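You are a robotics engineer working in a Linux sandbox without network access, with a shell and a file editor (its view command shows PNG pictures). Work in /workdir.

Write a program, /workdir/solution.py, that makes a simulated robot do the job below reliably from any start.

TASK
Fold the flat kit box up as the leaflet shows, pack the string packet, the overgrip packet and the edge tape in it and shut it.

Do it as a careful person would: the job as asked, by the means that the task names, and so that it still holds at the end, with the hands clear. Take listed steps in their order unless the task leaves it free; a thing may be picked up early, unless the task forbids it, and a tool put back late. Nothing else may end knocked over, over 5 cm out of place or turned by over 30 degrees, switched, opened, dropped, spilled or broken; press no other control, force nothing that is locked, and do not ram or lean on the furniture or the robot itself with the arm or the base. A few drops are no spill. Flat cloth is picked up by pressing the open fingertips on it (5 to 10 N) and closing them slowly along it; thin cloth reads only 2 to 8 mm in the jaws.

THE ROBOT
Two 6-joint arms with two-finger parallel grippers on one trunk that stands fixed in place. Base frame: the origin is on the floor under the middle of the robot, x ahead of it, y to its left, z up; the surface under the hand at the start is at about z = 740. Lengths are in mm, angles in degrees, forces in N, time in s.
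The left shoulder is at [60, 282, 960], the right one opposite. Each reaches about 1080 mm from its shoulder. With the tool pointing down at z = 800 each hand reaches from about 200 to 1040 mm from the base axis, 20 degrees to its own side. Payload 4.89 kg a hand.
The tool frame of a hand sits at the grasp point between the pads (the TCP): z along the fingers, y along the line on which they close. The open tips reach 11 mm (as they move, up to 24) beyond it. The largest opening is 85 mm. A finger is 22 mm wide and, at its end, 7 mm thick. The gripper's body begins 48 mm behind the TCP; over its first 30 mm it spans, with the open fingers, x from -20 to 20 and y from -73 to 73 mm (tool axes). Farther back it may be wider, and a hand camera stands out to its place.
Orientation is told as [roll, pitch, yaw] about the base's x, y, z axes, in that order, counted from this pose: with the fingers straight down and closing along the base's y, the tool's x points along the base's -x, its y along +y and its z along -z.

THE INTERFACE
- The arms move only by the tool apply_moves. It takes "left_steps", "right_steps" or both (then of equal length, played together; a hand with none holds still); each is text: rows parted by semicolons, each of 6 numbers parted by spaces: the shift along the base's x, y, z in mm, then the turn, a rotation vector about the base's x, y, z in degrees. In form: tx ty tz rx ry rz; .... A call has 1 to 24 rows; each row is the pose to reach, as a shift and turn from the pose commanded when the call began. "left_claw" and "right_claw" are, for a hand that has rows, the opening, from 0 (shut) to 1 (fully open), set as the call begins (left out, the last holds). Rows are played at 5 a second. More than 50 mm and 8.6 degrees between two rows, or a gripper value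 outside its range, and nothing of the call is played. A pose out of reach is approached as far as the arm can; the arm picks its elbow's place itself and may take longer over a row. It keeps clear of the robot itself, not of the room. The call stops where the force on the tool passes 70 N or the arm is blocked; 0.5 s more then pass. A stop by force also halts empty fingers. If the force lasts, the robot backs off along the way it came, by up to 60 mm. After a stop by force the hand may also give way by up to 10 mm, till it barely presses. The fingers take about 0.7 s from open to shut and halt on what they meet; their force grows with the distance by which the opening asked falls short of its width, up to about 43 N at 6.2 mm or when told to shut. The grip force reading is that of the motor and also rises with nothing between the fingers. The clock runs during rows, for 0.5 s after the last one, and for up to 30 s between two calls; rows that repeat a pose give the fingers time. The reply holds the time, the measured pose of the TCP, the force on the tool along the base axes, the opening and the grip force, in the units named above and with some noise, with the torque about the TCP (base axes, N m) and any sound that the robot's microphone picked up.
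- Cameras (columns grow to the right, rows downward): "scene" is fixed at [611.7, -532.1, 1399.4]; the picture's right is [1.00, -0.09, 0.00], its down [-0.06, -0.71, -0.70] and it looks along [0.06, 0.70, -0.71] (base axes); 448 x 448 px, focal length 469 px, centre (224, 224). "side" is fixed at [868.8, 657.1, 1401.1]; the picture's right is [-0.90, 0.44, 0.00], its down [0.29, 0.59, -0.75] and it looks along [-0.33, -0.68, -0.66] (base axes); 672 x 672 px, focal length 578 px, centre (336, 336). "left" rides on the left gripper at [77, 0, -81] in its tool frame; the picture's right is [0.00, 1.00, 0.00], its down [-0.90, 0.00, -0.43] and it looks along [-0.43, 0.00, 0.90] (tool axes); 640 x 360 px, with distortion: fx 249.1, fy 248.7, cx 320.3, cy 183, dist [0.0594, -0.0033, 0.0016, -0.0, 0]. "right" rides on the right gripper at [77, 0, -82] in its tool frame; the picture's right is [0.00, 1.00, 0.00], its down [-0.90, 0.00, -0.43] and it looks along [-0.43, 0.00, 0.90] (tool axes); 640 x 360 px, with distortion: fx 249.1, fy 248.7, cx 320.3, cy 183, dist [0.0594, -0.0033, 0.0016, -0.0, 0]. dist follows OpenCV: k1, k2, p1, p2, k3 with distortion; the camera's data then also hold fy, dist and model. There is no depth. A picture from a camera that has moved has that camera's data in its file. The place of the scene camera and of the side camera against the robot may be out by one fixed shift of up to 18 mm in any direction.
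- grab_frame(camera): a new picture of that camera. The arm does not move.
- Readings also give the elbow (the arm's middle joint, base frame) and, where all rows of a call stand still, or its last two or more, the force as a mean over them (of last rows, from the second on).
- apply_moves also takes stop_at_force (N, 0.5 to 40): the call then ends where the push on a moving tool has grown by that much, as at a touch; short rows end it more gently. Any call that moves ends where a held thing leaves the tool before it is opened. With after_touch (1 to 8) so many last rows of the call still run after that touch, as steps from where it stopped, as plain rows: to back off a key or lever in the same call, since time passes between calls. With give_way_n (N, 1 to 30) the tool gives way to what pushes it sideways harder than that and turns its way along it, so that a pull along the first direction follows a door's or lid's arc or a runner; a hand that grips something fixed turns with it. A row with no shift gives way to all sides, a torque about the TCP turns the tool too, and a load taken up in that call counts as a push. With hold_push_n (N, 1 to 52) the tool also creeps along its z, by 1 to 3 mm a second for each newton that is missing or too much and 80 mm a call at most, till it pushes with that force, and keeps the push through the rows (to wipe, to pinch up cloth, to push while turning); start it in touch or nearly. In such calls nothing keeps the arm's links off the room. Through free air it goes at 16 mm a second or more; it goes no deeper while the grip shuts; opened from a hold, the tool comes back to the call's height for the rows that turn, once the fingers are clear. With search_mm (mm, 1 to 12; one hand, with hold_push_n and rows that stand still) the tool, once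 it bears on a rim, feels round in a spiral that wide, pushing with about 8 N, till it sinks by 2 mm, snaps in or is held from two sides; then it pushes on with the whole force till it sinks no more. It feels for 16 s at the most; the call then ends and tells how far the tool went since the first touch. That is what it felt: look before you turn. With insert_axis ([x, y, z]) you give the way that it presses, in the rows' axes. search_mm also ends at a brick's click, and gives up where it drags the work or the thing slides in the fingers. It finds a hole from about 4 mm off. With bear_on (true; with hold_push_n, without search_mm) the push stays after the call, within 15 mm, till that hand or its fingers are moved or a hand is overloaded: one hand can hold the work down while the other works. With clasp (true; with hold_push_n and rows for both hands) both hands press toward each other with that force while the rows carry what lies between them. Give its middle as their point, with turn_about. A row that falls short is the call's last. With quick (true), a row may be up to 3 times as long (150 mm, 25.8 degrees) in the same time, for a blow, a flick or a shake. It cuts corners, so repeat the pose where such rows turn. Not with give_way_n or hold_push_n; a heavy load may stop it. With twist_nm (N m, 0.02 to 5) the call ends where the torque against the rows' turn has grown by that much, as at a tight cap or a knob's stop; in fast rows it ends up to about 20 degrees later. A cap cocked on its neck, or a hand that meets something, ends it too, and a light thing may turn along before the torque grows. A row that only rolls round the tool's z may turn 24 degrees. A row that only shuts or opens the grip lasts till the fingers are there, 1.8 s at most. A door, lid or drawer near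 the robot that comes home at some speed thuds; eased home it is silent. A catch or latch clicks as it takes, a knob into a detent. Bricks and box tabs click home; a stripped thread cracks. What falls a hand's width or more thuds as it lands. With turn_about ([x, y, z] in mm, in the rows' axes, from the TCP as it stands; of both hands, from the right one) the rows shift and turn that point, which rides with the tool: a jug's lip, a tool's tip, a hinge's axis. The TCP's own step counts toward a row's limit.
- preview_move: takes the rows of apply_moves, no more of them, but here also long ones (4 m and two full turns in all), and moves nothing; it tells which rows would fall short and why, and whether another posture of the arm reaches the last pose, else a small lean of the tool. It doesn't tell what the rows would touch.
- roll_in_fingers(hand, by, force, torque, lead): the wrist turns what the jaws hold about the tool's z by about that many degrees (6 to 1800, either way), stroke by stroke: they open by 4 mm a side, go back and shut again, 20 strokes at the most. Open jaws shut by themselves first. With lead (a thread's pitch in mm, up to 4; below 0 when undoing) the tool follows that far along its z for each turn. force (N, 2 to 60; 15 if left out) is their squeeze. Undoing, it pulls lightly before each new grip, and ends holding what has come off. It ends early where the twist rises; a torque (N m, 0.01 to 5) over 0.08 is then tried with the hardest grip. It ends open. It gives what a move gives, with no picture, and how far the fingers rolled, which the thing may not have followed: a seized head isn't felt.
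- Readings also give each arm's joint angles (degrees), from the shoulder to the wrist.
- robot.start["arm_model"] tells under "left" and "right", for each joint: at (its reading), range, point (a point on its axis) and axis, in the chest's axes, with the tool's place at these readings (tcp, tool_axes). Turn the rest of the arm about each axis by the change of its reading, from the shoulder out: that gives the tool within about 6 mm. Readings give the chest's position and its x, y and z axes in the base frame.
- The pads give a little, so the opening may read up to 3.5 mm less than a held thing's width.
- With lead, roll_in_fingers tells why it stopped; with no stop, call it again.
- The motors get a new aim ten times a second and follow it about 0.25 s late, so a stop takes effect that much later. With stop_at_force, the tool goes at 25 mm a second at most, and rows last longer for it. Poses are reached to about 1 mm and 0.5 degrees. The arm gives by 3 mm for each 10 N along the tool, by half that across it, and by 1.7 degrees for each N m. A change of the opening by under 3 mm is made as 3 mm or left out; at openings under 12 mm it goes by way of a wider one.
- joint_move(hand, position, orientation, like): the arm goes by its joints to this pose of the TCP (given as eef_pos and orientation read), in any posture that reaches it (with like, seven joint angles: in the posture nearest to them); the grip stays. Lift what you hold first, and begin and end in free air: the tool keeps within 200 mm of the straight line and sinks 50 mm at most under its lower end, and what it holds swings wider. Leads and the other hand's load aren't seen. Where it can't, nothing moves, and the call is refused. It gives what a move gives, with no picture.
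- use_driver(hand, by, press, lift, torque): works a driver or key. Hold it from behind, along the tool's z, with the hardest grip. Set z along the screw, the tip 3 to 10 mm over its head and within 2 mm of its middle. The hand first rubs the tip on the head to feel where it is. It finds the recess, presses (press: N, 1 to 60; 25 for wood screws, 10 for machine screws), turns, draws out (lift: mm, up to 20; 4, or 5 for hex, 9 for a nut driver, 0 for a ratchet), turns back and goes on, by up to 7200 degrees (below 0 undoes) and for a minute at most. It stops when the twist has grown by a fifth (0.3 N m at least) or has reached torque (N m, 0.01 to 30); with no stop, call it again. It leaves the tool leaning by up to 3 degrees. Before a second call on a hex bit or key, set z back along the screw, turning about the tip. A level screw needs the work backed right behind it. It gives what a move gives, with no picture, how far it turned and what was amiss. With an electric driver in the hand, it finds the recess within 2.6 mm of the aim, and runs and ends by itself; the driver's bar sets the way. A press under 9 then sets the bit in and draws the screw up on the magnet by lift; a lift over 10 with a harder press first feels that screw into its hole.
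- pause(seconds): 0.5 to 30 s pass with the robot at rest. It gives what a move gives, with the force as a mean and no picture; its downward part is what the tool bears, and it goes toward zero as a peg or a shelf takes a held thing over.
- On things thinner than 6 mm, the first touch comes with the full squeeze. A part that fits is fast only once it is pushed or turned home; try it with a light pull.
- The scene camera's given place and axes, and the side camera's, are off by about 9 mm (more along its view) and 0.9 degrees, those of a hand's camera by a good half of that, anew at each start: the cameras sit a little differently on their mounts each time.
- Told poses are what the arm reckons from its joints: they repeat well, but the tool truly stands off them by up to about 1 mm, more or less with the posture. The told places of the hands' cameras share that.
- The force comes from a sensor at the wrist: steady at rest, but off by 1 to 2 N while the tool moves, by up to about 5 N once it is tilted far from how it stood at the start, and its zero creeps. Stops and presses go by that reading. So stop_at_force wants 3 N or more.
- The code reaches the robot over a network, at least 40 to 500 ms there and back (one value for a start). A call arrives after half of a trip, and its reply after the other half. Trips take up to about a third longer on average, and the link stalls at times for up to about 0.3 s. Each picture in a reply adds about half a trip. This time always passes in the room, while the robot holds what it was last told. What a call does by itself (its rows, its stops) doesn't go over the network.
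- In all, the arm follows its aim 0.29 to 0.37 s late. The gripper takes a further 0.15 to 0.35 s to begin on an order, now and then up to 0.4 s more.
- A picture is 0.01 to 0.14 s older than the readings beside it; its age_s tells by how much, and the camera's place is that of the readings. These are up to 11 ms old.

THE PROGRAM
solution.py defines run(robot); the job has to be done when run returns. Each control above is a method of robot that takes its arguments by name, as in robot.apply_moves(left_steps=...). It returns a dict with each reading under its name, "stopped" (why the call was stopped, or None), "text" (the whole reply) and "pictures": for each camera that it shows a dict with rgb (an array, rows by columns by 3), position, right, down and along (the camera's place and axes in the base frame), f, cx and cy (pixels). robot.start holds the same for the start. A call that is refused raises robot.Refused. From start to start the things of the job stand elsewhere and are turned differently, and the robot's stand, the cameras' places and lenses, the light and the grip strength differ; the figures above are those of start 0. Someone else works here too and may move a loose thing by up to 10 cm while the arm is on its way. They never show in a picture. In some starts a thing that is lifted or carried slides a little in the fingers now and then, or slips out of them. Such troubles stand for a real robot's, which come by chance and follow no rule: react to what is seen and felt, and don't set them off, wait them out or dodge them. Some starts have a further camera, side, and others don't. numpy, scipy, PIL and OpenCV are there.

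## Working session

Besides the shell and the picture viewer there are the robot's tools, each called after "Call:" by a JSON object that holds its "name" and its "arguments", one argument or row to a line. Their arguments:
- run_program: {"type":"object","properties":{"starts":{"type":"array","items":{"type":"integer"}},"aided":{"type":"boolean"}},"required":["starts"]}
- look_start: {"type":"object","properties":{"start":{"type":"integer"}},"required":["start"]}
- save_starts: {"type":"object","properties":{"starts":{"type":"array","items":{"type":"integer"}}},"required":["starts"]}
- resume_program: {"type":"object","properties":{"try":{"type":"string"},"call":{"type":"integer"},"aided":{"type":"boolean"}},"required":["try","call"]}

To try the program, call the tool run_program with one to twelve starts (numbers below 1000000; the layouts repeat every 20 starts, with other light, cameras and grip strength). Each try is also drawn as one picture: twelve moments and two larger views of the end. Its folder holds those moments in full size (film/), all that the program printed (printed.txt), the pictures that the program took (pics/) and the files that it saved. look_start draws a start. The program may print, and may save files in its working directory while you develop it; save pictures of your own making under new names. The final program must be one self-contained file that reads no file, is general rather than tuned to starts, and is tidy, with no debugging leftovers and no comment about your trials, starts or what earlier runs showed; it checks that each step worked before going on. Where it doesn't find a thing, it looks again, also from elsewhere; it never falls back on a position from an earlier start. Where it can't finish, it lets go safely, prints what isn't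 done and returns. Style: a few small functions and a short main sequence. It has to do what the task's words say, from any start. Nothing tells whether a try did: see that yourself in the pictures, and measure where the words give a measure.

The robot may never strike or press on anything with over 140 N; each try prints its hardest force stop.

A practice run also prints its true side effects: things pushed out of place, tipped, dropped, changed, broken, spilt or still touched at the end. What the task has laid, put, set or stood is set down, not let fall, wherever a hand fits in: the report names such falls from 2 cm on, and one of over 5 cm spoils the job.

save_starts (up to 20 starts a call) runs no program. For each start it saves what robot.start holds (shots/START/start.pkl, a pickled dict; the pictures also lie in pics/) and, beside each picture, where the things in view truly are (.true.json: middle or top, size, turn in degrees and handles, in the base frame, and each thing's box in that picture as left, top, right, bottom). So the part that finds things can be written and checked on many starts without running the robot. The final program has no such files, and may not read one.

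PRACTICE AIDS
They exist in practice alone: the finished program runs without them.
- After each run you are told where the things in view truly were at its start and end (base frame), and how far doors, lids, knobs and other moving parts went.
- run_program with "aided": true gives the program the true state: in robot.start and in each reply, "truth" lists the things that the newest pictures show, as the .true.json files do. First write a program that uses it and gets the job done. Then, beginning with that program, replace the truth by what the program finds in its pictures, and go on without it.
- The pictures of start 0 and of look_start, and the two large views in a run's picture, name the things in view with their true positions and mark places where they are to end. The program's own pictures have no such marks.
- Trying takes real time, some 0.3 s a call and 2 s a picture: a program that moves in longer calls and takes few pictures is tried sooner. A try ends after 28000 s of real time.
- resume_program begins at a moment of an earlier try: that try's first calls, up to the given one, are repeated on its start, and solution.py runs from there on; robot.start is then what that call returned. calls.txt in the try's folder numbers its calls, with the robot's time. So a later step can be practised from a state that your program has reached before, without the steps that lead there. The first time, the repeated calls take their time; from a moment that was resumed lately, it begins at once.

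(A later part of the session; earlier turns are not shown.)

Call:
{"name": "run_program", "arguments": {
  "starts": [72,73,74,75,76,77,78,79,85,81,91,84]
}}

```text
start 72: the program ran to its end; ended at 670 s after 343 calls; force stops 0; side effects: none; picture: runs/045_start72/film.png
truly, at the start (base frame, mm): flat kit box middle [488.0, -50.0, 741.0], turned -90.0 degrees; string packet middle [500.0, 248.0, 748.0], turned -95.0 degrees; flat kit box inside top [490.0, -50.0, 743.0], turned -90.0 degrees; overgrip packet middle [473.0, -309.0, 749.0], turned -89.0 degrees; edge tape middle [589.0, -309.0, 749.0], turned -107.0 degrees; flat kit box left back ear middle [578.0, 68.0, 741.0], turned to 0.0 degrees (shut 90.0, open 0.0); flat kit box left lid wing middle [667.0, 58.0, 741.0], turned to 0.0 degrees (shut 90.0, open 0.0); flat kit box left side middle [488.0, 68.0, 741.0], turned to 0.0 degrees (shut 90.0, open 0.0); flat kit box back wall middle [579.0, -50.0, 741.0], turned to -0.0 degrees (shut 90.0, open 0.0); flat kit box lid middle [665.0, -50.0, 741.0], turned to 0.0 degrees (shut 90.0, open 0.0); flat kit box left front ear middle [395.0, 68.0, 741.0], turned to -0.0 degrees (shut 90.0, open 0.0); flat kit box lid flap middle [746.0, -50.0, 741.0], turned to 0.0 degrees (shut 90.0, open 0.0); box leaflet middle [896.0, -26.0, 873.0], turned -85.0 degrees; flat kit box front wall middle [398.0, -50.0, 741.0], turned to -0.0 degrees (shut 90.0, open 0.0); flat kit box wall top middle [373.0, -50.0, 741.0], turned to -0.0 degrees (shut 90.0, open 0.0); flat kit box right back ear middle [578.0, -168.0, 741.0], turned to 0.0 degrees (shut 90.0, open 0.0)
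truly, at the end (base frame, mm): flat kit box middle [446.0, -48.0, 741.0], turned -90.0 degrees; string packet middle [452.0, 6.0, 751.0], turned -91.0 degrees; flat kit box inside top [448.0, -48.0, 743.0], turned -90.0 degrees; overgrip packet middle [452.0, -104.0, 752.0], turned -90.0 degrees; edge tape middle [453.0, -52.0, 752.0], turned -107.0 degrees; flat kit box left lid wing middle [451.0, 43.0, 769.0], turned to 93.4 degrees (shut 90.0, open 0.0); flat kit box right lid wing middle [450.0, -139.0, 769.0], turned to 93.3 degrees (shut 90.0, open 0.0); flat kit box right back ear middle [512.0, -121.0, 763.0], turned to 89.3 degrees (shut 90.0, open 0.0); flat kit box left back ear middle [513.0, 24.0, 763.0], turned to 89.3 degrees (shut 90.0, open 0.0); flat kit box left side middle [447.0, 49.0, 763.0], turned to 89.4 degrees (shut 90.0, open 0.0); flat kit box right side middle [446.0, -145.0, 763.0], turned to 89.4 degrees (shut 90.0, open 0.0); flat kit box lid middle [453.0, -48.0, 785.0], turned to 92.1 degrees (shut 90.0, open 0.0); flat kit box back wall middle [516.0, -49.0, 763.0], turned to 87.0 degrees (shut 90.0, open 0.0); flat kit box left front ear middle [381.0, 22.0, 763.0], turned to 89.5 degrees (shut 90.0, open 0.0); flat kit box right front ear middle [380.0, -117.0, 763.0], turned to 89.5 degrees (shut 90.0, open 0.0); flat kit box wall top middle [380.0, -48.0, 785.0], turned to 88.7 degrees (shut 90.0, open 0.0)
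truly, parts that move: flat kit box left back ear turns from 90 (shut) to 0 (open) degrees: 0 at the start, -24 to 168.9 on the way, 89.3 at the end; flat kit box left lid wing turns from 90 (shut) to 0 (open) degrees: 0 at the start, 0 to 172 on the way, 93.4 at the end; flat kit box left side turns from 90 (shut) to 0 (open) degrees: 0 at the start, 0 to 145.3 on the way, 89.4 at the end; flat kit box back wall turns from 90 (shut) to 0 (open) degrees: -0 at the start, -0.3 to 87 on the way, 87 at the end; flat kit box lid turns from 90 (shut) to 0 (open) degrees: 0 at the start, -0.1 to 92.4 on the way, 92.1 at the end; flat kit box left front ear turns from 90 (shut) to 0 (open) degrees: -0 at the start, -24.1 to 167 on the way, 89.5 at the end; flat kit box lid flap turns from 90 (shut) to 0 (open) degrees: 0 at the start, 0 to 126.4 on the way, 87.2 at the end; flat kit box front wall turns from 90 (shut) to 0 (open) degrees: -0 at the start, -0.2 to 90.6 on the way, 89.3 at the end
The box is folded, packed and shut.

start 73: the program ran to its end; ended at 774 s after 338 calls; force stops 0; side effects: none; picture: runs/045_start73/film.png
truly, at the start (base frame, mm): flat kit box middle [635.0, 53.0, 741.0], turned -90.0 degrees; string packet middle [612.0, 304.0, 748.0], turned -60.0 degrees; flat kit box inside top [636.0, 53.0, 743.0], turned -90.0 degrees; overgrip packet middle [596.0, -232.0, 749.0], turned -91.0 degrees; edge tape middle [757.0, -199.0, 749.0], turned -88.0 degrees; flat kit box left back ear middle [725.0, 171.0, 741.0], turned to 0.0 degrees (shut 90.0, open 0.0); flat kit box left side middle [635.0, 171.0, 741.0], turned to 0.0 degrees (shut 90.0, open 0.0); flat kit box left lid wing middle [814.0, 161.0, 741.0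], turned to 0.0 degrees (shut 90.0, open 0.0); flat kit box right side middle [635.0, -65.0, 741.0], turned to 0.0 degrees (shut 90.0, open 0.0); flat kit box right back ear middle [725.0, -65.0, 741.0], turned to 0.0 degrees (shut 90.0, open 0.0); flat kit box left front ear middle [542.0, 171.0, 741.0], turned to -0.0 degrees (shut 90.0, open 0.0); flat kit box right front ear middle [542.0, -65.0, 741.0], turned to -0.0 degrees (shut 90.0, open 0.0); flat kit box right lid wing middle [814.0, -55.0, 741.0], turned to 0.0 degrees (shut 90.0, open 0.0); flat kit box back wall middle [725.0, 53.0, 741.0], turned to -0.0 degrees (shut 90.0, open 0.0); flat kit box lid middle [811.0, 53.0, 741.0], turned to 0.0 degrees (shut 90.0, open 0.0); flat kit box front wall middle [544.0, 53.0, 741.0], turned to -0.0 degrees (shut 90.0, open 0.0)
truly, at the end (base frame, mm): flat kit box middle [594.0, 56.0, 741.0], turned -90.0 degrees; string packet middle [600.0, 109.0, 751.0], turned -89.0 degrees; flat kit box inside top [595.0, 56.0, 743.0], turned -90.0 degrees; overgrip packet middle [599.0, 0.0, 752.0], turned -90.0 degrees; edge tape middle [601.0, 52.0, 752.0], turned -88.0 degrees; flat kit box right lid wing middle [599.0, -35.0, 768.0], turned to 94.9 degrees (shut 90.0, open 0.0); flat kit box left lid wing middle [597.0, 146.0, 768.0], turned to 95.0 degrees (shut 90.0, open 0.0); flat kit box right back ear middle [660.0, -16.0, 763.0], turned to 89.3 degrees (shut 90.0, open 0.0); flat kit box left back ear middle [659.0, 128.0, 763.0], turned to 89.3 degrees (shut 90.0, open 0.0); flat kit box right side middle [594.0, -41.0, 763.0], turned to 89.5 degrees (shut 90.0, open 0.0); flat kit box left side middle [593.0, 152.0, 763.0], turned to 89.5 degrees (shut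 90.0, open 0.0); flat kit box lid middle [601.0, 56.0, 784.0], turned to 93.1 degrees (shut 90.0, open 0.0); flat kit box back wall middle [664.0, 56.0, 763.0], turned to 87.1 degrees (shut 90.0, open 0.0); flat kit box right front ear middle [528.0, -14.0, 763.0], turned to 89.5 degrees (shut 90.0, open 0.0); flat kit box left front ear middle [527.0, 125.0, 763.0], turned to 89.5 degrees (shut 90.0, open 0.0); flat kit box wall top middle [528.0, 55.0, 785.0], turned to 88.3 degrees (shut 90.0, open 0.0)
truly, parts that move: flat kit box left back ear turns from 90 (shut) to 0 (open) degrees: 0 at the start, -24.3 to 168.5 on the way, 89.3 at the end; flat kit box left side turns from 90 (shut) to 0 (open) degrees: 0 at the start, 0 to 145.3 on the way, 89.5 at the end; flat kit box left lid wing turns from 90 (shut) to 0 (open) degrees: 0 at the start, 0 to 172 on the way, 95 at the end; flat kit box right side turns from 90 (shut) to 0 (open) degrees: 0 at the start, 0 to 144.3 on the way, 89.5 at the end; flat kit box right back ear turns from 90 (shut) to 0 (open) degrees: 0 at the start, -21.6 to 168.5 on the way, 89.3 at the end; flat kit box left front ear turns from 90 (shut) to 0 (open) degrees: -0 at the start, -24.3 to 168.3 on the way, 89.5 at the end; flat kit box right front ear turns from 90 (shut) to 0 (open) degrees: -0 at the start, -21.6 to 167.5 on the way, 89.5 at the end; flat kit box right lid wing turns from 90 (shut) to 0 (open) degrees: 0 at the start, 0 to 172 on the way, 94.9 at the end
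The box is folded, packed and shut.

start 74: the program ran to its end; ended at 688 s after 345 calls; force stops 0; side effects: none; picture: runs/045_start74/film.png
truly, at the start (base frame, mm): flat kit box middle [485.0, -4.0, 741.0], turned -92.0 degrees; string packet middle [487.0, 270.0, 748.0], turned -93.0 degrees; flat kit box inside top [486.0, -4.0, 743.0], turned -92.0 degrees; overgrip packet middle [455.0, -252.0, 749.0], turned -102.0 degrees; edge tape middle [598.0, -251.0, 749.0], turned -107.0 degrees; flat kit box left back ear middle [579.0, 111.0, 741.0], turned to 0.0 degrees (shut 90.0, open 0.0); flat kit box left lid wing middle [667.0, 98.0, 741.0], turned to 0.0 degrees (shut 90.0, open 0.0); flat kit box right lid wing middle [660.0, -118.0, 741.0], turned to 0.0 degrees (shut 90.0, open 0.0); flat kit box left side middle [489.0, 114.0, 741.0], turned to 0.0 degrees (shut 90.0, open 0.0); flat kit box right back ear middle [571.0, -125.0, 741.0], turned to 0.0 degrees (shut 90.0, open 0.0); flat kit box back wall middle [576.0, -7.0, 741.0], turned to -0.0 degrees (shut 90.0, open 0.0); flat kit box lid middle [661.0, -10.0, 741.0], turned to 0.0 degrees (shut 90.0, open 0.0); flat kit box left front ear middle [396.0, 117.0, 741.0], turned to -0.0 degrees (shut 90.0, open 0.0); flat kit box right side middle [481.0, -122.0, 741.0], turned to 0.0 degrees (shut 90.0, open 0.0); flat kit box lid flap middle [742.0, -12.0, 741.0], turned to 0.0 degrees (shut 90.0, open 0.0); box leaflet middle [910.0, -36.0, 873.0], turned -88.0 degrees
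truly, at the end (base frame, mm): flat kit box middle [446.0, 1.0, 741.0], turned -93.0 degrees; string packet middle [455.0, 54.0, 751.0], turned -93.0 degrees; flat kit box inside top [448.0, 0.0, 743.0], turned -93.0 degrees; overgrip packet middle [448.0, -55.0, 752.0], turned -93.0 degrees; edge tape middle [453.0, -2.0, 752.0], turned -108.0 degrees; flat kit box right lid wing middle [445.0, -90.0, 769.0], turned to 93.9 degrees (shut 90.0, open 0.0); flat kit box left lid wing middle [456.0, 91.0, 769.0], turned to 93.6 degrees (shut 90.0, open 0.0); flat kit box right back ear middle [508.0, -75.0, 763.0], turned to 89.3 degrees (shut 90.0, open 0.0); flat kit box left back ear middle [516.0, 69.0, 763.0], turned to 89.3 degrees (shut 90.0, open 0.0); flat kit box right side middle [441.0, -96.0, 763.0], turned to 89.4 degrees (shut 90.0, open 0.0); flat kit box left side middle [452.0, 97.0, 763.0], turned to 89.4 degrees (shut 90.0, open 0.0); flat kit box lid middle [453.0, 0.0, 785.0], turned to 92.8 degrees (shut 90.0, open 0.0); flat kit box back wall middle [516.0, -4.0, 763.0], turned to 87.0 degrees (shut 90.0, open 0.0); flat kit box right front ear middle [377.0, -65.0, 763.0], turned to 89.5 degrees (shut 90.0, open 0.0); flat kit box left front ear middle [385.0, 74.0, 763.0], turned to 89.5 degrees (shut 90.0, open 0.0); flat kit box wall top middle [380.0, 4.0, 785.0], turned to 87.5 degrees (shut 90.0, open 0.0)
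truly, parts that move: flat kit box left back ear turns from 90 (shut) to 0 (open) degrees: 0 at the start, -22.8 to 169.6 on the way, 89.3 at the end; flat kit box left lid wing turns from 90 (shut) to 0 (open) degrees: 0 at the start, 0 to 172 on the way, 93.6 at the end; flat kit box right lid wing turns from 90 (shut) to 0 (open) degrees: 0 at the start, 0 to 172 on the way, 93.9 at the end; flat kit box left side turns from 90 (shut) to 0 (open) degrees: 0 at the start, 0 to 144.8 on the way, 89.4 at the end; flat kit box right back ear turns from 90 (shut) to 0 (open) degrees: 0 at the start, -25.6 to 168.1 on the way, 89.3 at the end; flat kit box back wall turns from 90 (shut) to 0 (open) degrees: -0 at the start, -0.3 to 87 on the way, 87 at the end; flat kit box lid turns from 90 (shut) to 0 (open) degrees: 0 at the start, -0.1 to 92.9 on the way, 92.8 at the end; flat kit box left front ear turns from 90 (shut) to 0 (open) degrees: -0 at the start, -22.9 to 168.9 on the way, 89.5 at the end
The box is folded, packed and shut.

start 75: the program ran to its end; ended at 721 s after 347 calls; force stops 0; side effects: none; picture: runs/045_start75/film.png
truly, at the start (base frame, mm): flat kit box middle [451.0, -58.0, 741.0], turned -101.0 degrees; string packet middle [497.0, 189.0, 748.0], turned -129.0 degrees; flat kit box inside top [453.0, -58.0, 743.0], turned -101.0 degrees; overgrip packet middle [494.0, -321.0, 749.0], turned -65.0 degrees; edge tape middle [605.0, -290.0, 749.0], turned -86.0 degrees; flat kit box left back ear middle [562.0, 41.0, 741.0], turned to 0.0 degrees (shut 90.0, open 0.0); flat kit box left lid wing middle [647.0, 15.0, 741.0], turned to 0.0 degrees (shut 90.0, open 0.0); flat kit box left side middle [473.0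, 58.0, 741.0], turned to 0.0 degrees (shut 90.0, open 0.0); flat kit box back wall middle [541.0, -75.0, 741.0], turned to -0.0 degrees (shut 90.0, open 0.0); flat kit box lid middle [625.0, -90.0, 741.0], turned to -0.0 degrees (shut 90.0, open 0.0); flat kit box left front ear middle [382.0, 75.0, 741.0], turned to -0.0 degrees (shut 90.0, open 0.0); flat kit box lid flap middle [704.0, -105.0, 741.0], turned to 0.0 degrees (shut 90.0, open 0.0); flat kit box right back ear middle [518.0, -190.0, 741.0], turned to 0.0 degrees (shut 90.0, open 0.0); flat kit box front wall middle [362.0, -41.0, 741.0], turned to -0.0 degrees (shut 90.0, open 0.0); flat kit box right lid wing middle [607.0, -197.0, 741.0], turned to 0.0 degrees (shut 90.0, open 0.0); flat kit box right side middle [430.0, -174.0, 741.0], turned to 0.0 degrees (shut 90.0, open 0.0)
truly, at the end (base frame, mm): flat kit box middle [409.0, -49.0, 741.0], turned -101.0 degrees; string packet middle [423.0, 2.0, 751.0], turned -100.0 degrees; flat kit box inside top [410.0, -49.0, 743.0], turned -101.0 degrees; overgrip packet middle [404.0, -104.0, 752.0], turned -101.0 degrees; edge tape middle [415.0, -55.0, 752.0], turned -86.0 degrees; flat kit box left lid wing middle [430.0, 40.0, 768.0], turned to 93.8 degrees (shut 90.0, open 0.0); flat kit box right lid wing middle [397.0, -139.0, 768.0], turned to 93.9 degrees (shut 90.0, open 0.0); flat kit box right back ear middle [460.0, -132.0, 763.0], turned to 89.3 degrees (shut 90.0, open 0.0); flat kit box left back ear middle [487.0, 10.0, 763.0], turned to 89.3 degrees (shut 90.0, open 0.0); flat kit box left side middle [427.0, 46.0, 763.0], turned to 89.4 degrees (shut 90.0, open 0.0); flat kit box right side middle [391.0, -144.0, 763.0], turned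 to 89.4 degrees (shut 90.0, open 0.0); flat kit box lid middle [416.0, -50.0, 784.0], turned to 93.2 degrees (shut 90.0, open 0.0); flat kit box back wall middle [478.0, -62.0, 763.0], turned to 87.1 degrees (shut 90.0, open 0.0); flat kit box left front ear middle [357.0, 31.0, 763.0], turned to 89.5 degrees (shut 90.0, open 0.0); flat kit box right front ear middle [331.0, -105.0, 763.0], turned to 89.5 degrees (shut 90.0, open 0.0); flat kit box wall top middle [344.0, -37.0, 785.0], turned to 89.5 degrees (shut 90.0, open 0.0)
truly, parts that move: flat kit box left back ear turns from 90 (shut) to 0 (open) degrees: 0 at the start, -24.7 to 168.7 on the way, 89.3 at the end; flat kit box left lid wing turns from 90 (shut) to 0 (open) degrees: 0 at the start, 0 to 172 on the way, 93.8 at the end; flat kit box left side turns from 90 (shut) to 0 (open) degrees: 0 at the start, 0 to 145.5 on the way, 89.4 at the end; flat kit box back wall turns from 90 (shut) to 0 (open) degrees: -0 at the start, -0.3 to 87.1 on the way, 87.1 at the end; flat kit box lid turns from 90 (shut) to 0 (open) degrees: -0 at the start, -0.1 to 93.3 on the way, 93.2 at the end; flat kit box left front ear turns from 90 (shut) to 0 (open) degrees: -0 at the start, -24.7 to 168 on the way, 89.5 at the end; flat kit box lid flap turns from 90 (shut) to 0 (open) degrees: 0 at the start, 0 to 126.1 on the way, 86.2 at the end; flat kit box right back ear turns from 90 (shut) to 0 (open) degrees: 0 at the start, -26.5 to 168.2 on the way, 89.3 at the end
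The box is folded, packed and shut.

start 76: the program ran to its end; ended at 736 s after 343 calls; force stops 0; side effects: none; picture: runs/045_start76/film.png
truly, at the start (base frame, mm): flat kit box middle [593.0, -102.0, 741.0], turned -84.0 degrees; string packet middle [615.0, 138.0, 748.0], turned -74.0 degrees; flat kit box inside top [594.0, -102.0, 743.0], turned -84.0 degrees; overgrip packet middle [608.0, -394.0, 749.0], turned -107.0 degrees; edge tape middle [705.0, -364.0, 749.0], turned -103.0 degrees; flat kit box left side middle [580.0, 15.0, 741.0], turned to 0.0 degrees (shut 90.0, open 0.0); flat kit box right front ear middle [513.0, -230.0, 741.0], turned to -0.0 degrees (shut 90.0, open 0.0); flat kit box left front ear middle [488.0, 5.0, 741.0], turned to -0.0 degrees (shut 90.0, open 0.0); flat kit box right side middle [606.0, -220.0, 741.0], turned to 0.0 degrees (shut 90.0, open 0.0); flat kit box left back ear middle [669.0, 25.0, 741.0], turned to 0.0 degrees (shut 90.0, open 0.0); flat kit box front wall middle [502.0, -112.0, 741.0], turned to -0.0 degrees (shut 90.0, open 0.0); flat kit box wall top middle [478.0, -115.0, 741.0], turned to -0.0 degrees (shut 90.0, open 0.0); flat kit box right back ear middle [695.0, -209.0, 741.0], turned to 0.0 degrees (shut 90.0, open 0.0); flat kit box back wall middle [683.0, -92.0, 741.0], turned to -0.0 degrees (shut 90.0, open 0.0); flat kit box inner wall middle [453.0, -117.0, 741.0], turned to 0.0 degrees (shut 90.0, open 0.0); flat kit box left lid wing middle [759.0, 25.0, 741.0], turned to 0.0 degrees (shut 90.0, open 0.0)
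truly, at the end (base frame, mm): flat kit box middle [551.0, -104.0, 741.0], turned -84.0 degrees; string packet middle [553.0, -49.0, 751.0], turned -84.0 degrees; flat kit box inside top [553.0, -104.0, 743.0], turned -84.0 degrees; overgrip packet middle [563.0, -158.0, 752.0], turned -85.0 degrees; edge tape middle [558.0, -106.0, 752.0], turned -103.0 degrees; flat kit box right lid wing middle [564.0, -194.0, 768.0], turned to 94.1 degrees (shut 90.0, open 0.0); flat kit box left lid wing middle [547.0, -13.0, 768.0], turned to 93.5 degrees (shut 90.0, open 0.0); flat kit box right back ear middle [624.0, -169.0, 763.0], turned to 89.3 degrees (shut 90.0, open 0.0); flat kit box left back ear middle [610.0, -25.0, 763.0], turned to 89.3 degrees (shut 90.0, open 0.0); flat kit box right side middle [560.0, -200.0, 763.0], turned to 89.4 degrees (shut 90.0, open 0.0); flat kit box left side middle [541.0, -8.0, 763.0], turned to 89.4 degrees (shut 90.0, open 0.0); flat kit box lid middle [558.0, -103.0, 784.0], turned to 93.5 degrees (shut 90.0, open 0.0); flat kit box back wall middle [621.0, -97.0, 763.0], turned to 87.1 degrees (shut 90.0, open 0.0); flat kit box right front ear middle [492.0, -180.0, 763.0], turned to 89.5 degrees (shut 90.0, open 0.0); flat kit box left front ear middle [479.0, -41.0, 763.0], turned to 89.5 degrees (shut 90.0, open 0.0); flat kit box wall top middle [485.0, -110.0, 785.0], turned to 85.4 degrees (shut 90.0, open 0.0)
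truly, parts that move: flat kit box left side turns from 90 (shut) to 0 (open) degrees: 0 at the start, 0 to 145 on the way, 89.4 at the end; flat kit box right front ear turns from 90 (shut) to 0 (open) degrees: -0 at the start, -23.5 to 167.6 on the way, 89.5 at the end; flat kit box left front ear turns from 90 (shut) to 0 (open) degrees: -0 at the start, -23.3 to 170.2 on the way, 89.5 at the end; flat kit box right side turns from 90 (shut) to 0 (open) degrees: 0 at the start, 0 to 145.1 on the way, 89.4 at the end; flat kit box left back ear turns from 90 (shut) to 0 (open) degrees: 0 at the start, -23.2 to 170 on the way, 89.3 at the end; flat kit box front wall turns from 90 (shut) to 0 (open) degrees: -0 at the start, -0.2 to 90.7 on the way, 89.3 at the end; flat kit box wall top turns from 90 (shut) to 0 (open) degrees: -0 at the start, -0 to 85.4 on the way, 85.4 at the end; flat kit box right back ear turns from 90 (shut) to 0 (open) degrees: 0 at the start, -23.5 to 168.2 on the way, 89.3 at the end
The box is folded, packed and shut.

start 77: the program ran to its end; ended at 788 s after 343 calls; force stops 0; side effects: none; picture: runs/045_start77/film.png
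truly, at the start (base frame, mm): flat kit box middle [555.0, 56.0, 741.0], turned -109.0 degrees; string packet middle [584.0, 281.0, 748.0], turned -78.0 degrees; flat kit box inside top [556.0, 55.0, 743.0], turned -109.0 degrees; overgrip packet middle [587.0, -232.0, 749.0], turned -74.0 degrees; edge tape middle [696.0, -241.0, 749.0], turned -115.0 degrees; flat kit box left back ear middle [679.0, 137.0, 741.0], turned to 0.0 degrees (shut 90.0, open 0.0); flat kit box left side middle [594.0, 167.0, 741.0], turned to 0.0 degrees (shut 90.0, open 0.0); flat kit box left lid wing middle [760.0, 98.0, 741.0], turned to 0.0 degrees (shut 90.0, open 0.0); flat kit box left front ear middle [507.0, 198.0, 741.0], turned to -0.0 degrees (shut 90.0, open 0.0); flat kit box right lid wing middle [687.0, -106.0, 741.0], turned to 0.0 degrees (shut 90.0, open 0.0); flat kit box back wall middle [640.0, 26.0, 741.0], turned to -0.0 degrees (shut 90.0, open 0.0); flat kit box right back ear middle [600.0, -85.0, 741.0], turned to 0.0 degrees (shut 90.0, open 0.0); flat kit box lid middle [721.0, -3.0, 741.0], turned to 0.0 degrees (shut 90.0, open 0.0); flat kit box front wall middle [469.0, 86.0, 741.0], turned to -0.0 degrees (shut 90.0, open 0.0); box leaflet middle [1001.0, 78.0, 873.0], turned -86.0 degrees; flat kit box wall top middle [446.0, 95.0, 741.0], turned to -0.0 degrees (shut 90.0, open 0.0)
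truly, at the end (base frame, mm): flat kit box middle [513.0, 70.0, 741.0], turned -110.0 degrees; string packet middle [538.0, 117.0, 751.0], turned -110.0 degrees; flat kit box inside top [515.0, 69.0, 743.0], turned -110.0 degrees; overgrip packet middle [500.0, 16.0, 752.0], turned -110.0 degrees; edge tape middle [518.0, 64.0, 752.0], turned -116.0 degrees; flat kit box left lid wing middle [548.0, 153.0, 770.0], turned to 95.2 degrees (shut 90.0, open 0.0); flat kit box right lid wing middle [486.0, -16.0, 770.0], turned to 95.3 degrees (shut 90.0, open 0.0); flat kit box right back ear middle [550.0, -21.0, 763.0], turned to 89.3 degrees (shut 90.0, open 0.0); flat kit box left back ear middle [600.0, 115.0, 763.0], turned to 89.3 degrees (shut 90.0, open 0.0); flat kit box left side middle [547.0, 161.0, 763.0], turned to 89.4 degrees (shut 90.0, open 0.0); flat kit box right side middle [480.0, -21.0, 763.0], turned to 89.4 degrees (shut 90.0, open 0.0); flat kit box lid middle [520.0, 67.0, 786.0], turned to 91.9 degrees (shut 90.0, open 0.0); flat kit box back wall middle [579.0, 46.0, 763.0], turned to 87.0 degrees (shut 90.0, open 0.0); flat kit box left front ear middle [475.0, 158.0, 763.0], turned to 89.5 degrees (shut 90.0, open 0.0); flat kit box right front ear middle [427.0, 27.0, 763.0], turned to 89.5 degrees (shut 90.0, open 0.0); flat kit box wall top middle [451.0, 93.0, 785.0], turned to 87.1 degrees (shut 90.0, open 0.0)
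truly, parts that move: flat kit box left back ear turns from 90 (shut) to 0 (open) degrees: 0 at the start, -24.4 to 168.7 on the way, 89.3 at the end; flat kit box left side turns from 90 (shut) to 0 (open) degrees: 0 at the start, 0 to 145.4 on the way, 89.4 at the end; flat kit box left lid wing turns from 90 (shut) to 0 (open) degrees: 0 at the start, 0 to 172 on the way, 95.2 at the end; flat kit box left front ear turns from 90 (shut) to 0 (open) degrees: -0 at the start, -24.4 to 169 on the way, 89.5 at the end; flat kit box right lid wing turns from 90 (shut) to 0 (open) degrees: 0 at the start, 0 to 172 on the way, 95.3 at the end; flat kit box back wall turns from 90 (shut) to 0 (open) degrees: -0 at the start, -0.4 to 87 on the way, 87 at the end; flat kit box right back ear turns from 90 (shut) to 0 (open) degrees: 0 at the start, -25.1 to 168.6 on the way, 89.3 at the end; flat kit box lid turns from 90 (shut) to 0 (open) degrees: 0 at the start, -0.1 to 92.8 on the way, 91.9 at the end
The box is folded, packed and shut.

start 78: the program ran to its end; ended at 760 s after 348 calls; force stops 0; side effects: none; picture: runs/045_start78/film.png
truly, at the start (base frame, mm): flat kit box middle [536.0, -54.0, 741.0], turned -104.0 degrees; string packet middle [521.0, 190.0, 748.0], turned -105.0 degrees; flat kit box inside top [538.0, -54.0, 743.0], turned -104.0 degrees; overgrip packet middle [511.0, -334.0, 749.0], turned -67.0 degrees; edge tape middle [670.0, -312.0, 749.0], turned -88.0 degrees; flat kit box left side middle [565.0, 61.0, 741.0], turned to 0.0 degrees (shut 90.0, open 0.0); flat kit box left front ear middle [475.0, 83.0, 741.0], turned to -0.0 degrees (shut 90.0, open 0.0); flat kit box right lid wing middle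 [684.0, -202.0, 741.0], turned to 0.0 degrees (shut 90.0, open 0.0); flat kit box left back ear middle [652.0, 39.0, 741.0], turned to 0.0 degrees (shut 90.0, open 0.0); flat kit box right back ear middle [595.0, -190.0, 741.0], turned to 0.0 degrees (shut 90.0, open 0.0); flat kit box front wall middle [448.0, -32.0, 741.0], turned to -0.0 degrees (shut 90.0, open 0.0); flat kit box wall top middle [424.0, -26.0, 741.0], turned to -0.0 degrees (shut 90.0, open 0.0); flat kit box inner wall middle [400.0, -20.0, 741.0], turned to 0.0 degrees (shut 90.0, open 0.0); flat kit box right side middle [508.0, -168.0, 741.0], turned to 0.0 degrees (shut 90.0, open 0.0); flat kit box back wall middle [624.0, -76.0, 741.0], turned to -0.0 degrees (shut 90.0, open 0.0); flat kit box left lid wing middle [736.0, 8.0, 741.0], turned to 0.0 degrees (shut 90.0, open 0.0)
truly, at the end (base frame, mm): flat kit box middle [500.0, -43.0, 741.0], turned -105.0 degrees; string packet middle [520.0, 7.0, 751.0], turned -104.0 degrees; flat kit box inside top [502.0, -44.0, 743.0], turned -105.0 degrees; overgrip packet middle [492.0, -99.0, 752.0], turned -104.0 degrees; edge tape middle [506.0, -49.0, 752.0], turned -89.0 degrees; flat kit box right lid wing middle [482.0, -132.0, 767.0], turned to 94.4 degrees (shut 90.0, open 0.0); flat kit box left lid wing middle [528.0, 43.0, 767.0], turned to 94.4 degrees (shut 90.0, open 0.0); flat kit box right back ear middle [546.0, -130.0, 763.0], turned to 89.3 degrees (shut 90.0, open 0.0); flat kit box left back ear middle [582.0, 10.0, 763.0], turned to 89.3 degrees (shut 90.0, open 0.0); flat kit box right side middle [476.0, -137.0, 763.0], turned to 89.6 degrees (shut 90.0, open 0.0); flat kit box left side middle [524.0, 50.0, 763.0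], turned to 89.6 degrees (shut 90.0, open 0.0); flat kit box lid middle [507.0, -45.0, 783.0], turned to 94.4 degrees (shut 90.0, open 0.0); flat kit box back wall middle [568.0, -61.0, 763.0], turned to 87.2 degrees (shut 90.0, open 0.0); flat kit box right front ear middle [419.0, -94.0, 763.0], turned to 89.5 degrees (shut 90.0, open 0.0); flat kit box left front ear middle [454.0, 41.0, 763.0], turned to 89.5 degrees (shut 90.0, open 0.0); flat kit box wall top middle [436.0, -27.0, 785.0], turned to 85.1 degrees (shut 90.0, open 0.0)
truly, parts that move: flat kit box left side turns from 90 (shut) to 0 (open) degrees: 0 at the start, 0 to 145.1 on the way, 89.6 at the end; flat kit box left front ear turns from 90 (shut) to 0 (open) degrees: -0 at the start, -23.8 to 168.1 on the way, 89.5 at the end; flat kit box right lid wing turns from 90 (shut) to 0 (open) degrees: 0 at the start, 0 to 172 on the way, 94.4 at the end; flat kit box left back ear turns from 90 (shut) to 0 (open) degrees: 0 at the start, -23.8 to 168.9 on the way, 89.3 at the end; flat kit box right back ear turns from 90 (shut) to 0 (open) degrees: 0 at the start, -24.3 to 168.1 on the way, 89.3 at the end; flat kit box front wall turns from 90 (shut) to 0 (open) degrees: -0 at the start, -0.2 to 90.6 on the way, 89.3 at the end; flat kit box wall top turns from 90 (shut) to 0 (open) degrees: -0 at the start, -0 to 86.4 on the way, 85.1 at the end; flat kit box inner wall turns from 90 (shut) to 0 (open) degrees: 0 at the start, 0 to 130.7 on the way, 93.9 at the end
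The box is folded, packed and shut.

start 79: the program ran to its end; ended at 713 s after 367 calls; force stops 0; side effects: none; picture: runs/045_start79/film.png
truly, at the start (base frame, mm): flat kit box middle [549.0, -3.0, 741.0], turned -63.0 degrees; string packet middle [566.0, 267.0, 748.0], turned -75.0 degrees; flat kit box inside top [551.0, -2.0, 743.0], turned -63.0 degrees; overgrip packet middle [508.0, -289.0, 749.0], turned -94.0 degrees; edge tape middle [669.0, -257.0, 749.0], turned -61.0 degrees; flat kit box left lid wing middle [660.0, 174.0, 741.0], turned to 0.0 degrees (shut 90.0, open 0.0); flat kit box lid middle [707.0, 76.0, 741.0], turned to 0.0 degrees (shut 90.0, open 0.0); flat kit box lid flap middle [779.0, 113.0, 741.0], turned to 0.0 degrees (shut 90.0, open 0.0); flat kit box left back ear middle [577.0, 143.0, 741.0], turned to 0.0 degrees (shut 90.0, open 0.0); flat kit box back wall middle [630.0, 38.0, 741.0], turned to -0.0 degrees (shut 90.0, open 0.0); flat kit box left side middle [496.0, 102.0, 741.0], turned to 0.0 degrees (shut 90.0, open 0.0); flat kit box right lid wing middle [758.0, -19.0, 741.0], turned to 0.0 degrees (shut 90.0, open 0.0); flat kit box right side middle [603.0, -109.0, 741.0], turned to 0.0 degrees (shut 90.0, open 0.0); flat kit box right front ear middle [520.0, -150.0, 741.0], turned to -0.0 degrees (shut 90.0, open 0.0); box leaflet middle [960.0, 18.0, 873.0], turned -74.0 degrees; flat kit box right back ear middle [683.0, -68.0, 741.0], turned to 0.0 degrees (shut 90.0, open 0.0)
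truly, at the end (base frame, mm): flat kit box middle [510.0, -24.0, 741.0], turned -62.0 degrees; string packet middle [490.0, 25.0, 751.0], turned -63.0 degrees; flat kit box inside top [511.0, -23.0, 743.0], turned -62.0 degrees; edge tape middle [517.0, -24.0, 752.0], turned -69.0 degrees; flat kit box left lid wing middle [472.0, 58.0, 768.0], turned to 94.1 degrees (shut 90.0, open 0.0); flat kit box right lid wing middle [556.0, -103.0, 768.0], turned to 91.8 degrees (shut 90.0, open 0.0); flat kit box left back ear middle [535.0, 70.0, 763.0], turned to 89.3 degrees (shut 90.0, open 0.0); flat kit box right back ear middle [602.0, -58.0, 763.0], turned to 89.3 degrees (shut 90.0, open 0.0); flat kit box left side middle [465.0, 62.0, 763.0], turned to 89.4 degrees (shut 90.0, open 0.0); flat kit box right side middle [555.0, -110.0, 763.0], turned to 89.4 degrees (shut 90.0, open 0.0); flat kit box lid middle [516.0, -21.0, 784.0], turned to 93.0 degrees (shut 90.0, open 0.0); flat kit box back wall middle [572.0, 8.0, 763.0], turned to 87.1 degrees (shut 90.0, open 0.0); flat kit box left front ear middle [419.0, 7.0, 763.0], turned to 89.5 degrees (shut 90.0, open 0.0); flat kit box right front ear middle [484.0, -116.0, 763.0], turned to 89.5 degrees (shut 90.0, open 0.0); flat kit box wall top middle [451.0, -55.0, 785.0], turned to 87.3 degrees (shut 90.0, open 0.0); flat kit box lid flap middle [459.0, -51.0, 767.0], turned to 86.4 degrees (shut 90.0, open 0.0)
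truly, parts that move: flat kit box left lid wing turns from 90 (shut) to 0 (open) degrees: 0 at the start, 0 to 172 on the way, 94.1 at the end; flat kit box lid turns from 90 (shut) to 0 (open) degrees: 0 at the start, -0.1 to 93.1 on the way, 93 at the end; flat kit box lid flap turns from 90 (shut) to 0 (open) degrees: 0 at the start, 0 to 129.1 on the way, 86.4 at the end; flat kit box left back ear turns from 90 (shut) to 0 (open) degrees: 0 at the start, -24.8 to 167.6 on the way, 89.3 at the end; flat kit box back wall turns from 90 (shut) to 0 (open) degrees: -0 at the start, -0.3 to 87.1 on the way, 87.1 at the end; flat kit box left side turns from 90 (shut) to 0 (open) degrees: 0 at the start, 0 to 145.5 on the way, 89.4 at the end; flat kit box right lid wing turns from 90 (shut) to 0 (open) degrees: 0 at the start, 0 to 172 on the way, 91.8 at the end; flat kit box right side turns from 90 (shut) to 0 (open) degrees: 0 at the start, 0 to 144.2 on the way, 89.4 at the end
Trouble with 'pack the edge tape': the edge tape is not between the fingers
The box is folded, packed and shut.

start 85: the program ran to its end; ended at 647 s after 340 calls; force stops 0; side effects: none; picture: runs/045_start85/film.png
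truly, at the start (base frame, mm): flat kit box middle [592.0, 7.0, 741.0], turned -76.0 degrees; string packet middle [650.0, 298.0, 748.0], turned -78.0 degrees; flat kit box inside top [594.0, 7.0, 743.0], turned -76.0 degrees; overgrip packet middle [587.0, -254.0, 749.0], turned -86.0 degrees; edge tape middle [732.0, -263.0, 749.0], turned -96.0 degrees; flat kit box left back ear middle [652.0, 143.0, 741.0], turned to 0.0 degrees (shut 90.0, open 0.0); flat kit box left lid wing middle [740.0, 154.0, 741.0], turned to 0.0 degrees (shut 90.0, open 0.0); flat kit box left side middle [564.0, 121.0, 741.0], turned to 0.0 degrees (shut 90.0, open 0.0); flat kit box right side middle [620.0, -108.0, 741.0], turned to 0.0 degrees (shut 90.0, open 0.0); flat kit box right front ear middle [530.0, -130.0, 741.0], turned to -0.0 degrees (shut 90.0, open 0.0); flat kit box back wall middle [680.0, 28.0, 741.0], turned to -0.0 degrees (shut 90.0, open 0.0); flat kit box lid middle [763.0, 49.0, 741.0], turned to -0.0 degrees (shut 90.0, open 0.0); flat kit box right back ear middle [707.0, -86.0, 741.0], turned to 0.0 degrees (shut 90.0, open 0.0); flat kit box lid flap middle [842.0, 68.0, 741.0], turned to 0.0 degrees (shut 90.0, open 0.0); flat kit box left front ear middle [474.0, 99.0, 741.0], turned to -0.0 degrees (shut 90.0, open 0.0); flat kit box right lid wing middle [791.0, -56.0, 741.0], turned to 0.0 degrees (shut 90.0, open 0.0)
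truly, at the end (base frame, mm): flat kit box middle [558.0, -2.0, 741.0], turned -76.0 degrees; string packet middle [550.0, 50.0, 751.0], turned -76.0 degrees; flat kit box inside top [559.0, -2.0, 743.0], turned -76.0 degrees; overgrip packet middle [577.0, -55.0, 752.0], turned -76.0 degrees; edge tape middle [565.0, -5.0, 752.0], turned -96.0 degrees; flat kit box left lid wing middle [540.0, 87.0, 769.0], turned to 93.1 degrees (shut 90.0, open 0.0); flat kit box right lid wing middle [584.0, -90.0, 769.0], turned to 93.0 degrees (shut 90.0, open 0.0); flat kit box left back ear middle [605.0, 84.0, 763.0], turned to 89.3 degrees (shut 90.0, open 0.0); flat kit box right back ear middle [639.0, -57.0, 763.0], turned to 89.3 degrees (shut 90.0, open 0.0); flat kit box left side middle [535.0, 92.0, 763.0], turned to 89.4 degrees (shut 90.0, open 0.0); flat kit box right side middle [581.0, -96.0, 763.0], turned to 89.4 degrees (shut 90.0, open 0.0); flat kit box lid middle [565.0, 0.0, 785.0], turned to 92.8 degrees (shut 90.0, open 0.0); flat kit box back wall middle [626.0, 15.0, 763.0], turned to 87.0 degrees (shut 90.0, open 0.0); flat kit box left front ear middle [477.0, 50.0, 763.0], turned to 89.5 degrees (shut 90.0, open 0.0); flat kit box right front ear middle [511.0, -86.0, 763.0], turned to 89.5 degrees (shut 90.0, open 0.0); flat kit box wall top middle [494.0, -18.0, 785.0], turned to 86.1 degrees (shut 90.0, open 0.0)
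truly, parts that move: flat kit box left back ear turns from 90 (shut) to 0 (open) degrees: 0 at the start, -27.7 to 167.9 on the way, 89.3 at the end; flat kit box left lid wing turns from 90 (shut) to 0 (open) degrees: 0 at the start, 0 to 172 on the way, 93.1 at the end; flat kit box left side turns from 90 (shut) to 0 (open) degrees: 0 at the start, 0 to 146.6 on the way, 89.4 at the end; flat kit box right side turns from 90 (shut) to 0 (open) degrees: 0 at the start, 0 to 144.2 on the way, 89.4 at the end; flat kit box right front ear turns from 90 (shut) to 0 (open) degrees: -0 at the start, -21.2 to 169.4 on the way, 89.5 at the end; flat kit box back wall turns from 90 (shut) to 0 (open) degrees: -0 at the start, -0.3 to 87 on the way, 87 at the end; flat kit box lid turns from 90 (shut) to 0 (open) degrees: -0 at the start, -0.1 to 92.9 on the way, 92.8 at the end; flat kit box right back ear turns from 90 (shut) to 0 (open) degrees: 0 at the start, -21.2 to 169.1 on the way, 89.3 at the end
The box is folded, packed and shut.

start 81: the program ran to its end; ended at 701 s after 343 calls; force stops 0; side effects: none; picture: runs/045_start81/film.png
truly, at the start (base frame, mm): flat kit box middle [503.0, 5.0, 741.0], turned -104.0 degrees; string packet middle [542.0, 299.0, 748.0], turned -65.0 degrees; flat kit box inside top [505.0, 5.0, 743.0], turned -104.0 degrees; overgrip packet middle [537.0, -293.0, 749.0], turned -117.0 degrees; edge tape middle [664.0, -252.0, 749.0], turned -79.0 degrees; flat kit box left side middle [532.0, 120.0, 741.0], turned to 0.0 degrees (shut 90.0, open 0.0); flat kit box left front ear middle [443.0, 143.0, 741.0], turned to -0.0 degrees (shut 90.0, open 0.0); flat kit box left back ear middle [620.0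, 97.0, 741.0], turned to 0.0 degrees (shut 90.0, open 0.0); flat kit box front wall middle [415.0, 28.0, 741.0], turned to -0.0 degrees (shut 90.0, open 0.0); flat kit box right lid wing middle [650.0, -144.0, 741.0], turned to 0.0 degrees (shut 90.0, open 0.0); flat kit box wall top middle [391.0, 34.0, 741.0], turned to -0.0 degrees (shut 90.0, open 0.0); flat kit box back wall middle [591.0, -17.0, 741.0], turned to -0.0 degrees (shut 90.0, open 0.0); flat kit box left lid wing middle [703.0, 66.0, 741.0], turned to 0.0 degrees (shut 90.0, open 0.0); flat kit box right back ear middle [561.0, -131.0, 741.0], turned to 0.0 degrees (shut 90.0, open 0.0); flat kit box inner wall middle [367.0, 40.0, 741.0], turned to 0.0 degrees (shut 90.0, open 0.0); flat kit box right side middle [474.0, -109.0, 741.0], turned to 0.0 degrees (shut 90.0, open 0.0)
truly, at the end (base frame, mm): flat kit box middle [467.0, 17.0, 741.0], turned -104.0 degrees; string packet middle [486.0, 67.0, 751.0], turned -104.0 degrees; flat kit box inside top [469.0, 17.0, 743.0], turned -104.0 degrees; overgrip packet middle [458.0, -37.0, 752.0], turned -104.0 degrees; edge tape middle [472.0, 12.0, 752.0], turned -80.0 degrees; flat kit box right lid wing middle [449.0, -72.0, 769.0], turned to 93.9 degrees (shut 90.0, open 0.0); flat kit box left lid wing middle [494.0, 104.0, 769.0], turned to 93.9 degrees (shut 90.0, open 0.0); flat kit box right back ear middle [513.0, -69.0, 763.0], turned to 89.3 degrees (shut 90.0, open 0.0); flat kit box right side middle [443.0, -76.0, 763.0], turned to 89.4 degrees (shut 90.0, open 0.0); flat kit box left back ear middle [549.0, 71.0, 763.0], turned to 89.3 degrees (shut 90.0, open 0.0); flat kit box left side middle [491.0, 111.0, 763.0], turned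 to 89.4 degrees (shut 90.0, open 0.0); flat kit box lid middle [474.0, 16.0, 785.0], turned to 92.4 degrees (shut 90.0, open 0.0); flat kit box back wall middle [535.0, 0.0, 763.0], turned to 87.0 degrees (shut 90.0, open 0.0); flat kit box right front ear middle [386.0, -34.0, 763.0], turned to 89.5 degrees (shut 90.0, open 0.0); flat kit box left front ear middle [421.0, 101.0, 763.0], turned to 89.5 degrees (shut 90.0, open 0.0); flat kit box wall top middle [403.0, 34.0, 785.0], turned to 88.5 degrees (shut 90.0, open 0.0)
truly, parts that move: flat kit box left side turns from 90 (shut) to 0 (open) degrees: 0 at the start, 0 to 145.4 on the way, 89.4 at the end; flat kit box left front ear turns from 90 (shut) to 0 (open) degrees: -0 at the start, -24.4 to 167.6 on the way, 89.5 at the end; flat kit box left back ear turns from 90 (shut) to 0 (open) degrees: 0 at the start, -24.4 to 168 on the way, 89.3 at the end; flat kit box front wall turns from 90 (shut) to 0 (open) degrees: -0 at the start, -0.2 to 90.6 on the way, 89.3 at the end; flat kit box right lid wing turns from 90 (shut) to 0 (open) degrees: 0 at the start, 0 to 172 on the way, 93.9 at the end; flat kit box wall top turns from 90 (shut) to 0 (open) degrees: -0 at the start, -0 to 90.3 on the way, 88.5 at the end; flat kit box back wall turns from 90 (shut) to 0 (open) degrees: -0 at the start, -0.5 to 87 on the way, 87 at the end; flat kit box left lid wing turns from 90 (shut) to 0 (open) degrees: 0 at the start, 0 to 172 on the way, 93.9 at the end
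The box is folded, packed and shut.

start 91: the program ran to its end; ended at 672 s after 346 calls; force stops 0; side effects: none; picture: runs/045_start91/film.png
truly, at the start (base frame, mm): flat kit box middle [608.0, 103.0, 741.0], turned -95.0 degrees; string packet middle [606.0, 339.0, 748.0], turned -103.0 degrees; flat kit box inside top [610.0, 103.0, 743.0], turned -95.0 degrees; overgrip packet middle [657.0, -172.0, 749.0], turned -101.0 degrees; edge tape middle [764.0, -174.0, 749.0], turned -95.0 degrees; flat kit box left side middle [619.0, 220.0, 741.0], turned to 0.0 degrees (shut 90.0, open 0.0); flat kit box left back ear middle [709.0, 212.0, 741.0], turned to 0.0 degrees (shut 90.0, open 0.0); flat kit box left front ear middle [527.0, 229.0, 741.0], turned to -0.0 degrees (shut 90.0, open 0.0); flat kit box left lid wing middle [797.0, 193.0, 741.0], turned to 0.0 degrees (shut 90.0, open 0.0); flat kit box right side middle [597.0, -15.0, 741.0], turned to 0.0 degrees (shut 90.0, open 0.0); flat kit box right front ear middle [505.0, -6.0, 741.0], turned to -0.0 degrees (shut 90.0, open 0.0); flat kit box back wall middle [699.0, 94.0, 741.0], turned to -0.0 degrees (shut 90.0, open 0.0); flat kit box front wall middle [518.0, 111.0, 741.0], turned to -0.0 degrees (shut 90.0, open 0.0); flat kit box right back ear middle [687.0, -23.0, 741.0], turned to 0.0 degrees (shut 90.0, open 0.0); flat kit box lid middle [784.0, 86.0, 741.0], turned to 0.0 degrees (shut 90.0, open 0.0); flat kit box wall top middle [493.0, 114.0, 741.0], turned to -0.0 degrees (shut 90.0, open 0.0)
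truly, at the end (base frame, mm): flat kit box middle [570.0, 108.0, 741.0], turned -95.0 degrees; string packet middle [580.0, 160.0, 751.0], turned -95.0 degrees; flat kit box inside top [571.0, 107.0, 743.0], turned -95.0 degrees; overgrip packet middle [570.0, 52.0, 752.0], turned -94.0 degrees; edge tape middle [576.0, 104.0, 752.0], turned -95.0 degrees; flat kit box left lid wing middle [582.0, 198.0, 768.0], turned to 93.2 degrees (shut 90.0, open 0.0); flat kit box right lid wing middle [566.0, 17.0, 768.0], turned to 93.5 degrees (shut 90.0, open 0.0); flat kit box left back ear middle [641.0, 174.0, 763.0], turned to 89.3 degrees (shut 90.0, open 0.0); flat kit box right back ear middle [629.0, 30.0, 763.0], turned to 89.3 degrees (shut 90.0, open 0.0); flat kit box left side middle [578.0, 204.0, 763.0], turned to 89.4 degrees (shut 90.0, open 0.0); flat kit box right side middle [561.0, 11.0, 763.0], turned to 89.4 degrees (shut 90.0, open 0.0); flat kit box lid middle [577.0, 107.0, 784.0], turned to 92.9 degrees (shut 90.0, open 0.0); flat kit box back wall middle [640.0, 102.0, 763.0], turned to 87.1 degrees (shut 90.0, open 0.0); flat kit box left front ear middle [510.0, 183.0, 763.0], turned to 89.5 degrees (shut 90.0, open 0.0); flat kit box right front ear middle [498.0, 44.0, 763.0], turned to 89.5 degrees (shut 90.0, open 0.0); flat kit box wall top middle [504.0, 113.0, 785.0], turned to 80.3 degrees (shut 90.0, open 0.0)
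truly, parts that move: flat kit box left side turns from 90 (shut) to 0 (open) degrees: 0 at the start, 0 to 144.8 on the way, 89.4 at the end; flat kit box left back ear turns from 90 (shut) to 0 (open) degrees: 0 at the start, -23 to 168.8 on the way, 89.3 at the end; flat kit box left front ear turns from 90 (shut) to 0 (open) degrees: -0 at the start, -23 to 167.9 on the way, 89.5 at the end; flat kit box left lid wing turns from 90 (shut) to 0 (open) degrees: 0 at the start, 0 to 172 on the way, 93.2 at the end; flat kit box right side turns from 90 (shut) to 0 (open) degrees: 0 at the start, 0 to 145.3 on the way, 89.4 at the end; flat kit box right front ear turns from 90 (shut) to 0 (open) degrees: -0 at the start, -24 to 167.5 on the way, 89.5 at the end; flat kit box back wall turns from 90 (shut) to 0 (open) degrees: -0 at the start, -0.3 to 87.1 on the way, 87.1 at the end; flat kit box front wall turns from 90 (shut) to 0 (open) degrees: -0 at the start, -0.2 to 90.6 on the way, 89.4 at the end
The box is folded, packed and shut.

start 84: the program ran to its end; ended at 651 s after 347 calls; force stops 0; side effects: none; picture: runs/045_start84/film.png
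truly, at the start (base frame, mm): flat kit box middle [487.0, 47.0, 741.0], turned -119.0 degrees; string packet middle [521.0, 336.0, 748.0], turned -81.0 degrees; flat kit box inside top [489.0, 46.0, 743.0], turned -119.0 degrees; overgrip packet middle [478.0, -219.0, 749.0], turned -111.0 degrees; edge tape middle [587.0, -222.0, 749.0], turned -75.0 degrees; flat kit box right lid wing middle [592.0, -134.0, 741.0], turned to 0.0 degrees (shut 90.0, open 0.0); flat kit box left side middle [544.0, 150.0, 741.0], turned to 0.0 degrees (shut 90.0, open 0.0); flat kit box left back ear middle [623.0, 107.0, 741.0], turned to 0.0 degrees (shut 90.0, open 0.0); flat kit box left front ear middle [463.0, 195.0, 741.0], turned to -0.0 degrees (shut 90.0, open 0.0); flat kit box lid flap middle [713.0, -77.0, 741.0], turned to 0.0 degrees (shut 90.0, open 0.0); flat kit box left lid wing middle [696.0, 55.0, 741.0], turned to 0.0 degrees (shut 90.0, open 0.0); flat kit box right back ear middle [509.0, -100.0, 741.0], turned to 0.0 degrees (shut 90.0, open 0.0); flat kit box lid middle [642.0, -38.0, 741.0], turned to 0.0 degrees (shut 90.0, open 0.0); red towel middle [638.0, -698.0, 763.0], its own corners [[724.0, -681.0, 743.0], [682.0, -752.0, 743.0], [697.0, -774.0, 753.0], [517.0, -595.0, 751.0]], 23% lying open; box leaflet middle [907.0, 22.0, 873.0], turned -76.0 degrees
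truly, at the end (base frame, mm): flat kit box middle [454.0, 70.0, 741.0], turned -119.0 degrees; string packet middle [484.0, 114.0, 751.0], turned -119.0 degrees; flat kit box inside top [455.0, 69.0, 743.0], turned -119.0 degrees; overgrip packet middle [430.0, 21.0, 752.0], turned -119.0 degrees; edge tape middle [457.0, 62.0, 752.0], turned -74.0 degrees; flat kit box right lid wing middle [413.0, -12.0, 767.0], turned to 92.8 degrees (shut 90.0, open 0.0); flat kit box left lid wing middle [502.0, 147.0, 767.0], turned to 92.6 degrees (shut 90.0, open 0.0); flat kit box right back ear middle [476.0, -25.0, 763.0], turned to 89.3 degrees (shut 90.0, open 0.0); flat kit box left back ear middle [547.0, 101.0, 763.0], turned to 89.3 degrees (shut 90.0, open 0.0); flat kit box left side middle [501.0, 154.0, 763.0], turned to 89.5 degrees (shut 90.0, open 0.0); flat kit box right side middle [407.0, -15.0, 763.0], turned to 89.5 degrees (shut 90.0, open 0.0); flat kit box lid middle [460.0, 66.0, 783.0], turned to 94.1 degrees (shut 90.0, open 0.0); flat kit box back wall middle [515.0, 36.0, 763.0], turned to 87.1 degrees (shut 90.0, open 0.0); flat kit box left front ear middle [430.0, 163.0, 763.0], turned to 89.5 degrees (shut 90.0, open 0.0); flat kit box right front ear middle [362.0, 41.0, 763.0], turned to 89.5 degrees (shut 90.0, open 0.0); flat kit box wall top middle [396.0, 102.0, 785.0], turned to 89.3 degrees (shut 90.0, open 0.0)
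truly, parts that move: flat kit box right lid wing turns from 90 (shut) to 0 (open) degrees: 0 at the start, 0 to 172 on the way, 92.8 at the end; flat kit box left side turns from 90 (shut) to 0 (open) degrees: 0 at the start, 0 to 144.4 on the way, 89.5 at the end; flat kit box left back ear turns from 90 (shut) to 0 (open) degrees: 0 at the start, -21.7 to 167.7 on the way, 89.3 at the end; flat kit box left front ear turns from 90 (shut) to 0 (open) degrees: -0 at the start, -21.7 to 166.3 on the way, 89.5 at the end; flat kit box lid flap turns from 90 (shut) to 0 (open) degrees: 0 at the start, 0 to 125.9 on the way, 85.4 at the end; flat kit box left lid wing turns from 90 (shut) to 0 (open) degrees: 0 at the start, 0 to 172 on the way, 92.6 at the end; flat kit box right back ear turns from 90 (shut) to 0 (open) degrees: 0 at the start, -28.8 to 167.6 on the way, 89.3 at the end; flat kit box lid turns from 90 (shut) to 0 (open) degrees: 0 at the start, -0.1 to 94.2 on the way, 94.1 at the end
The box is folded, packed and shut.
```

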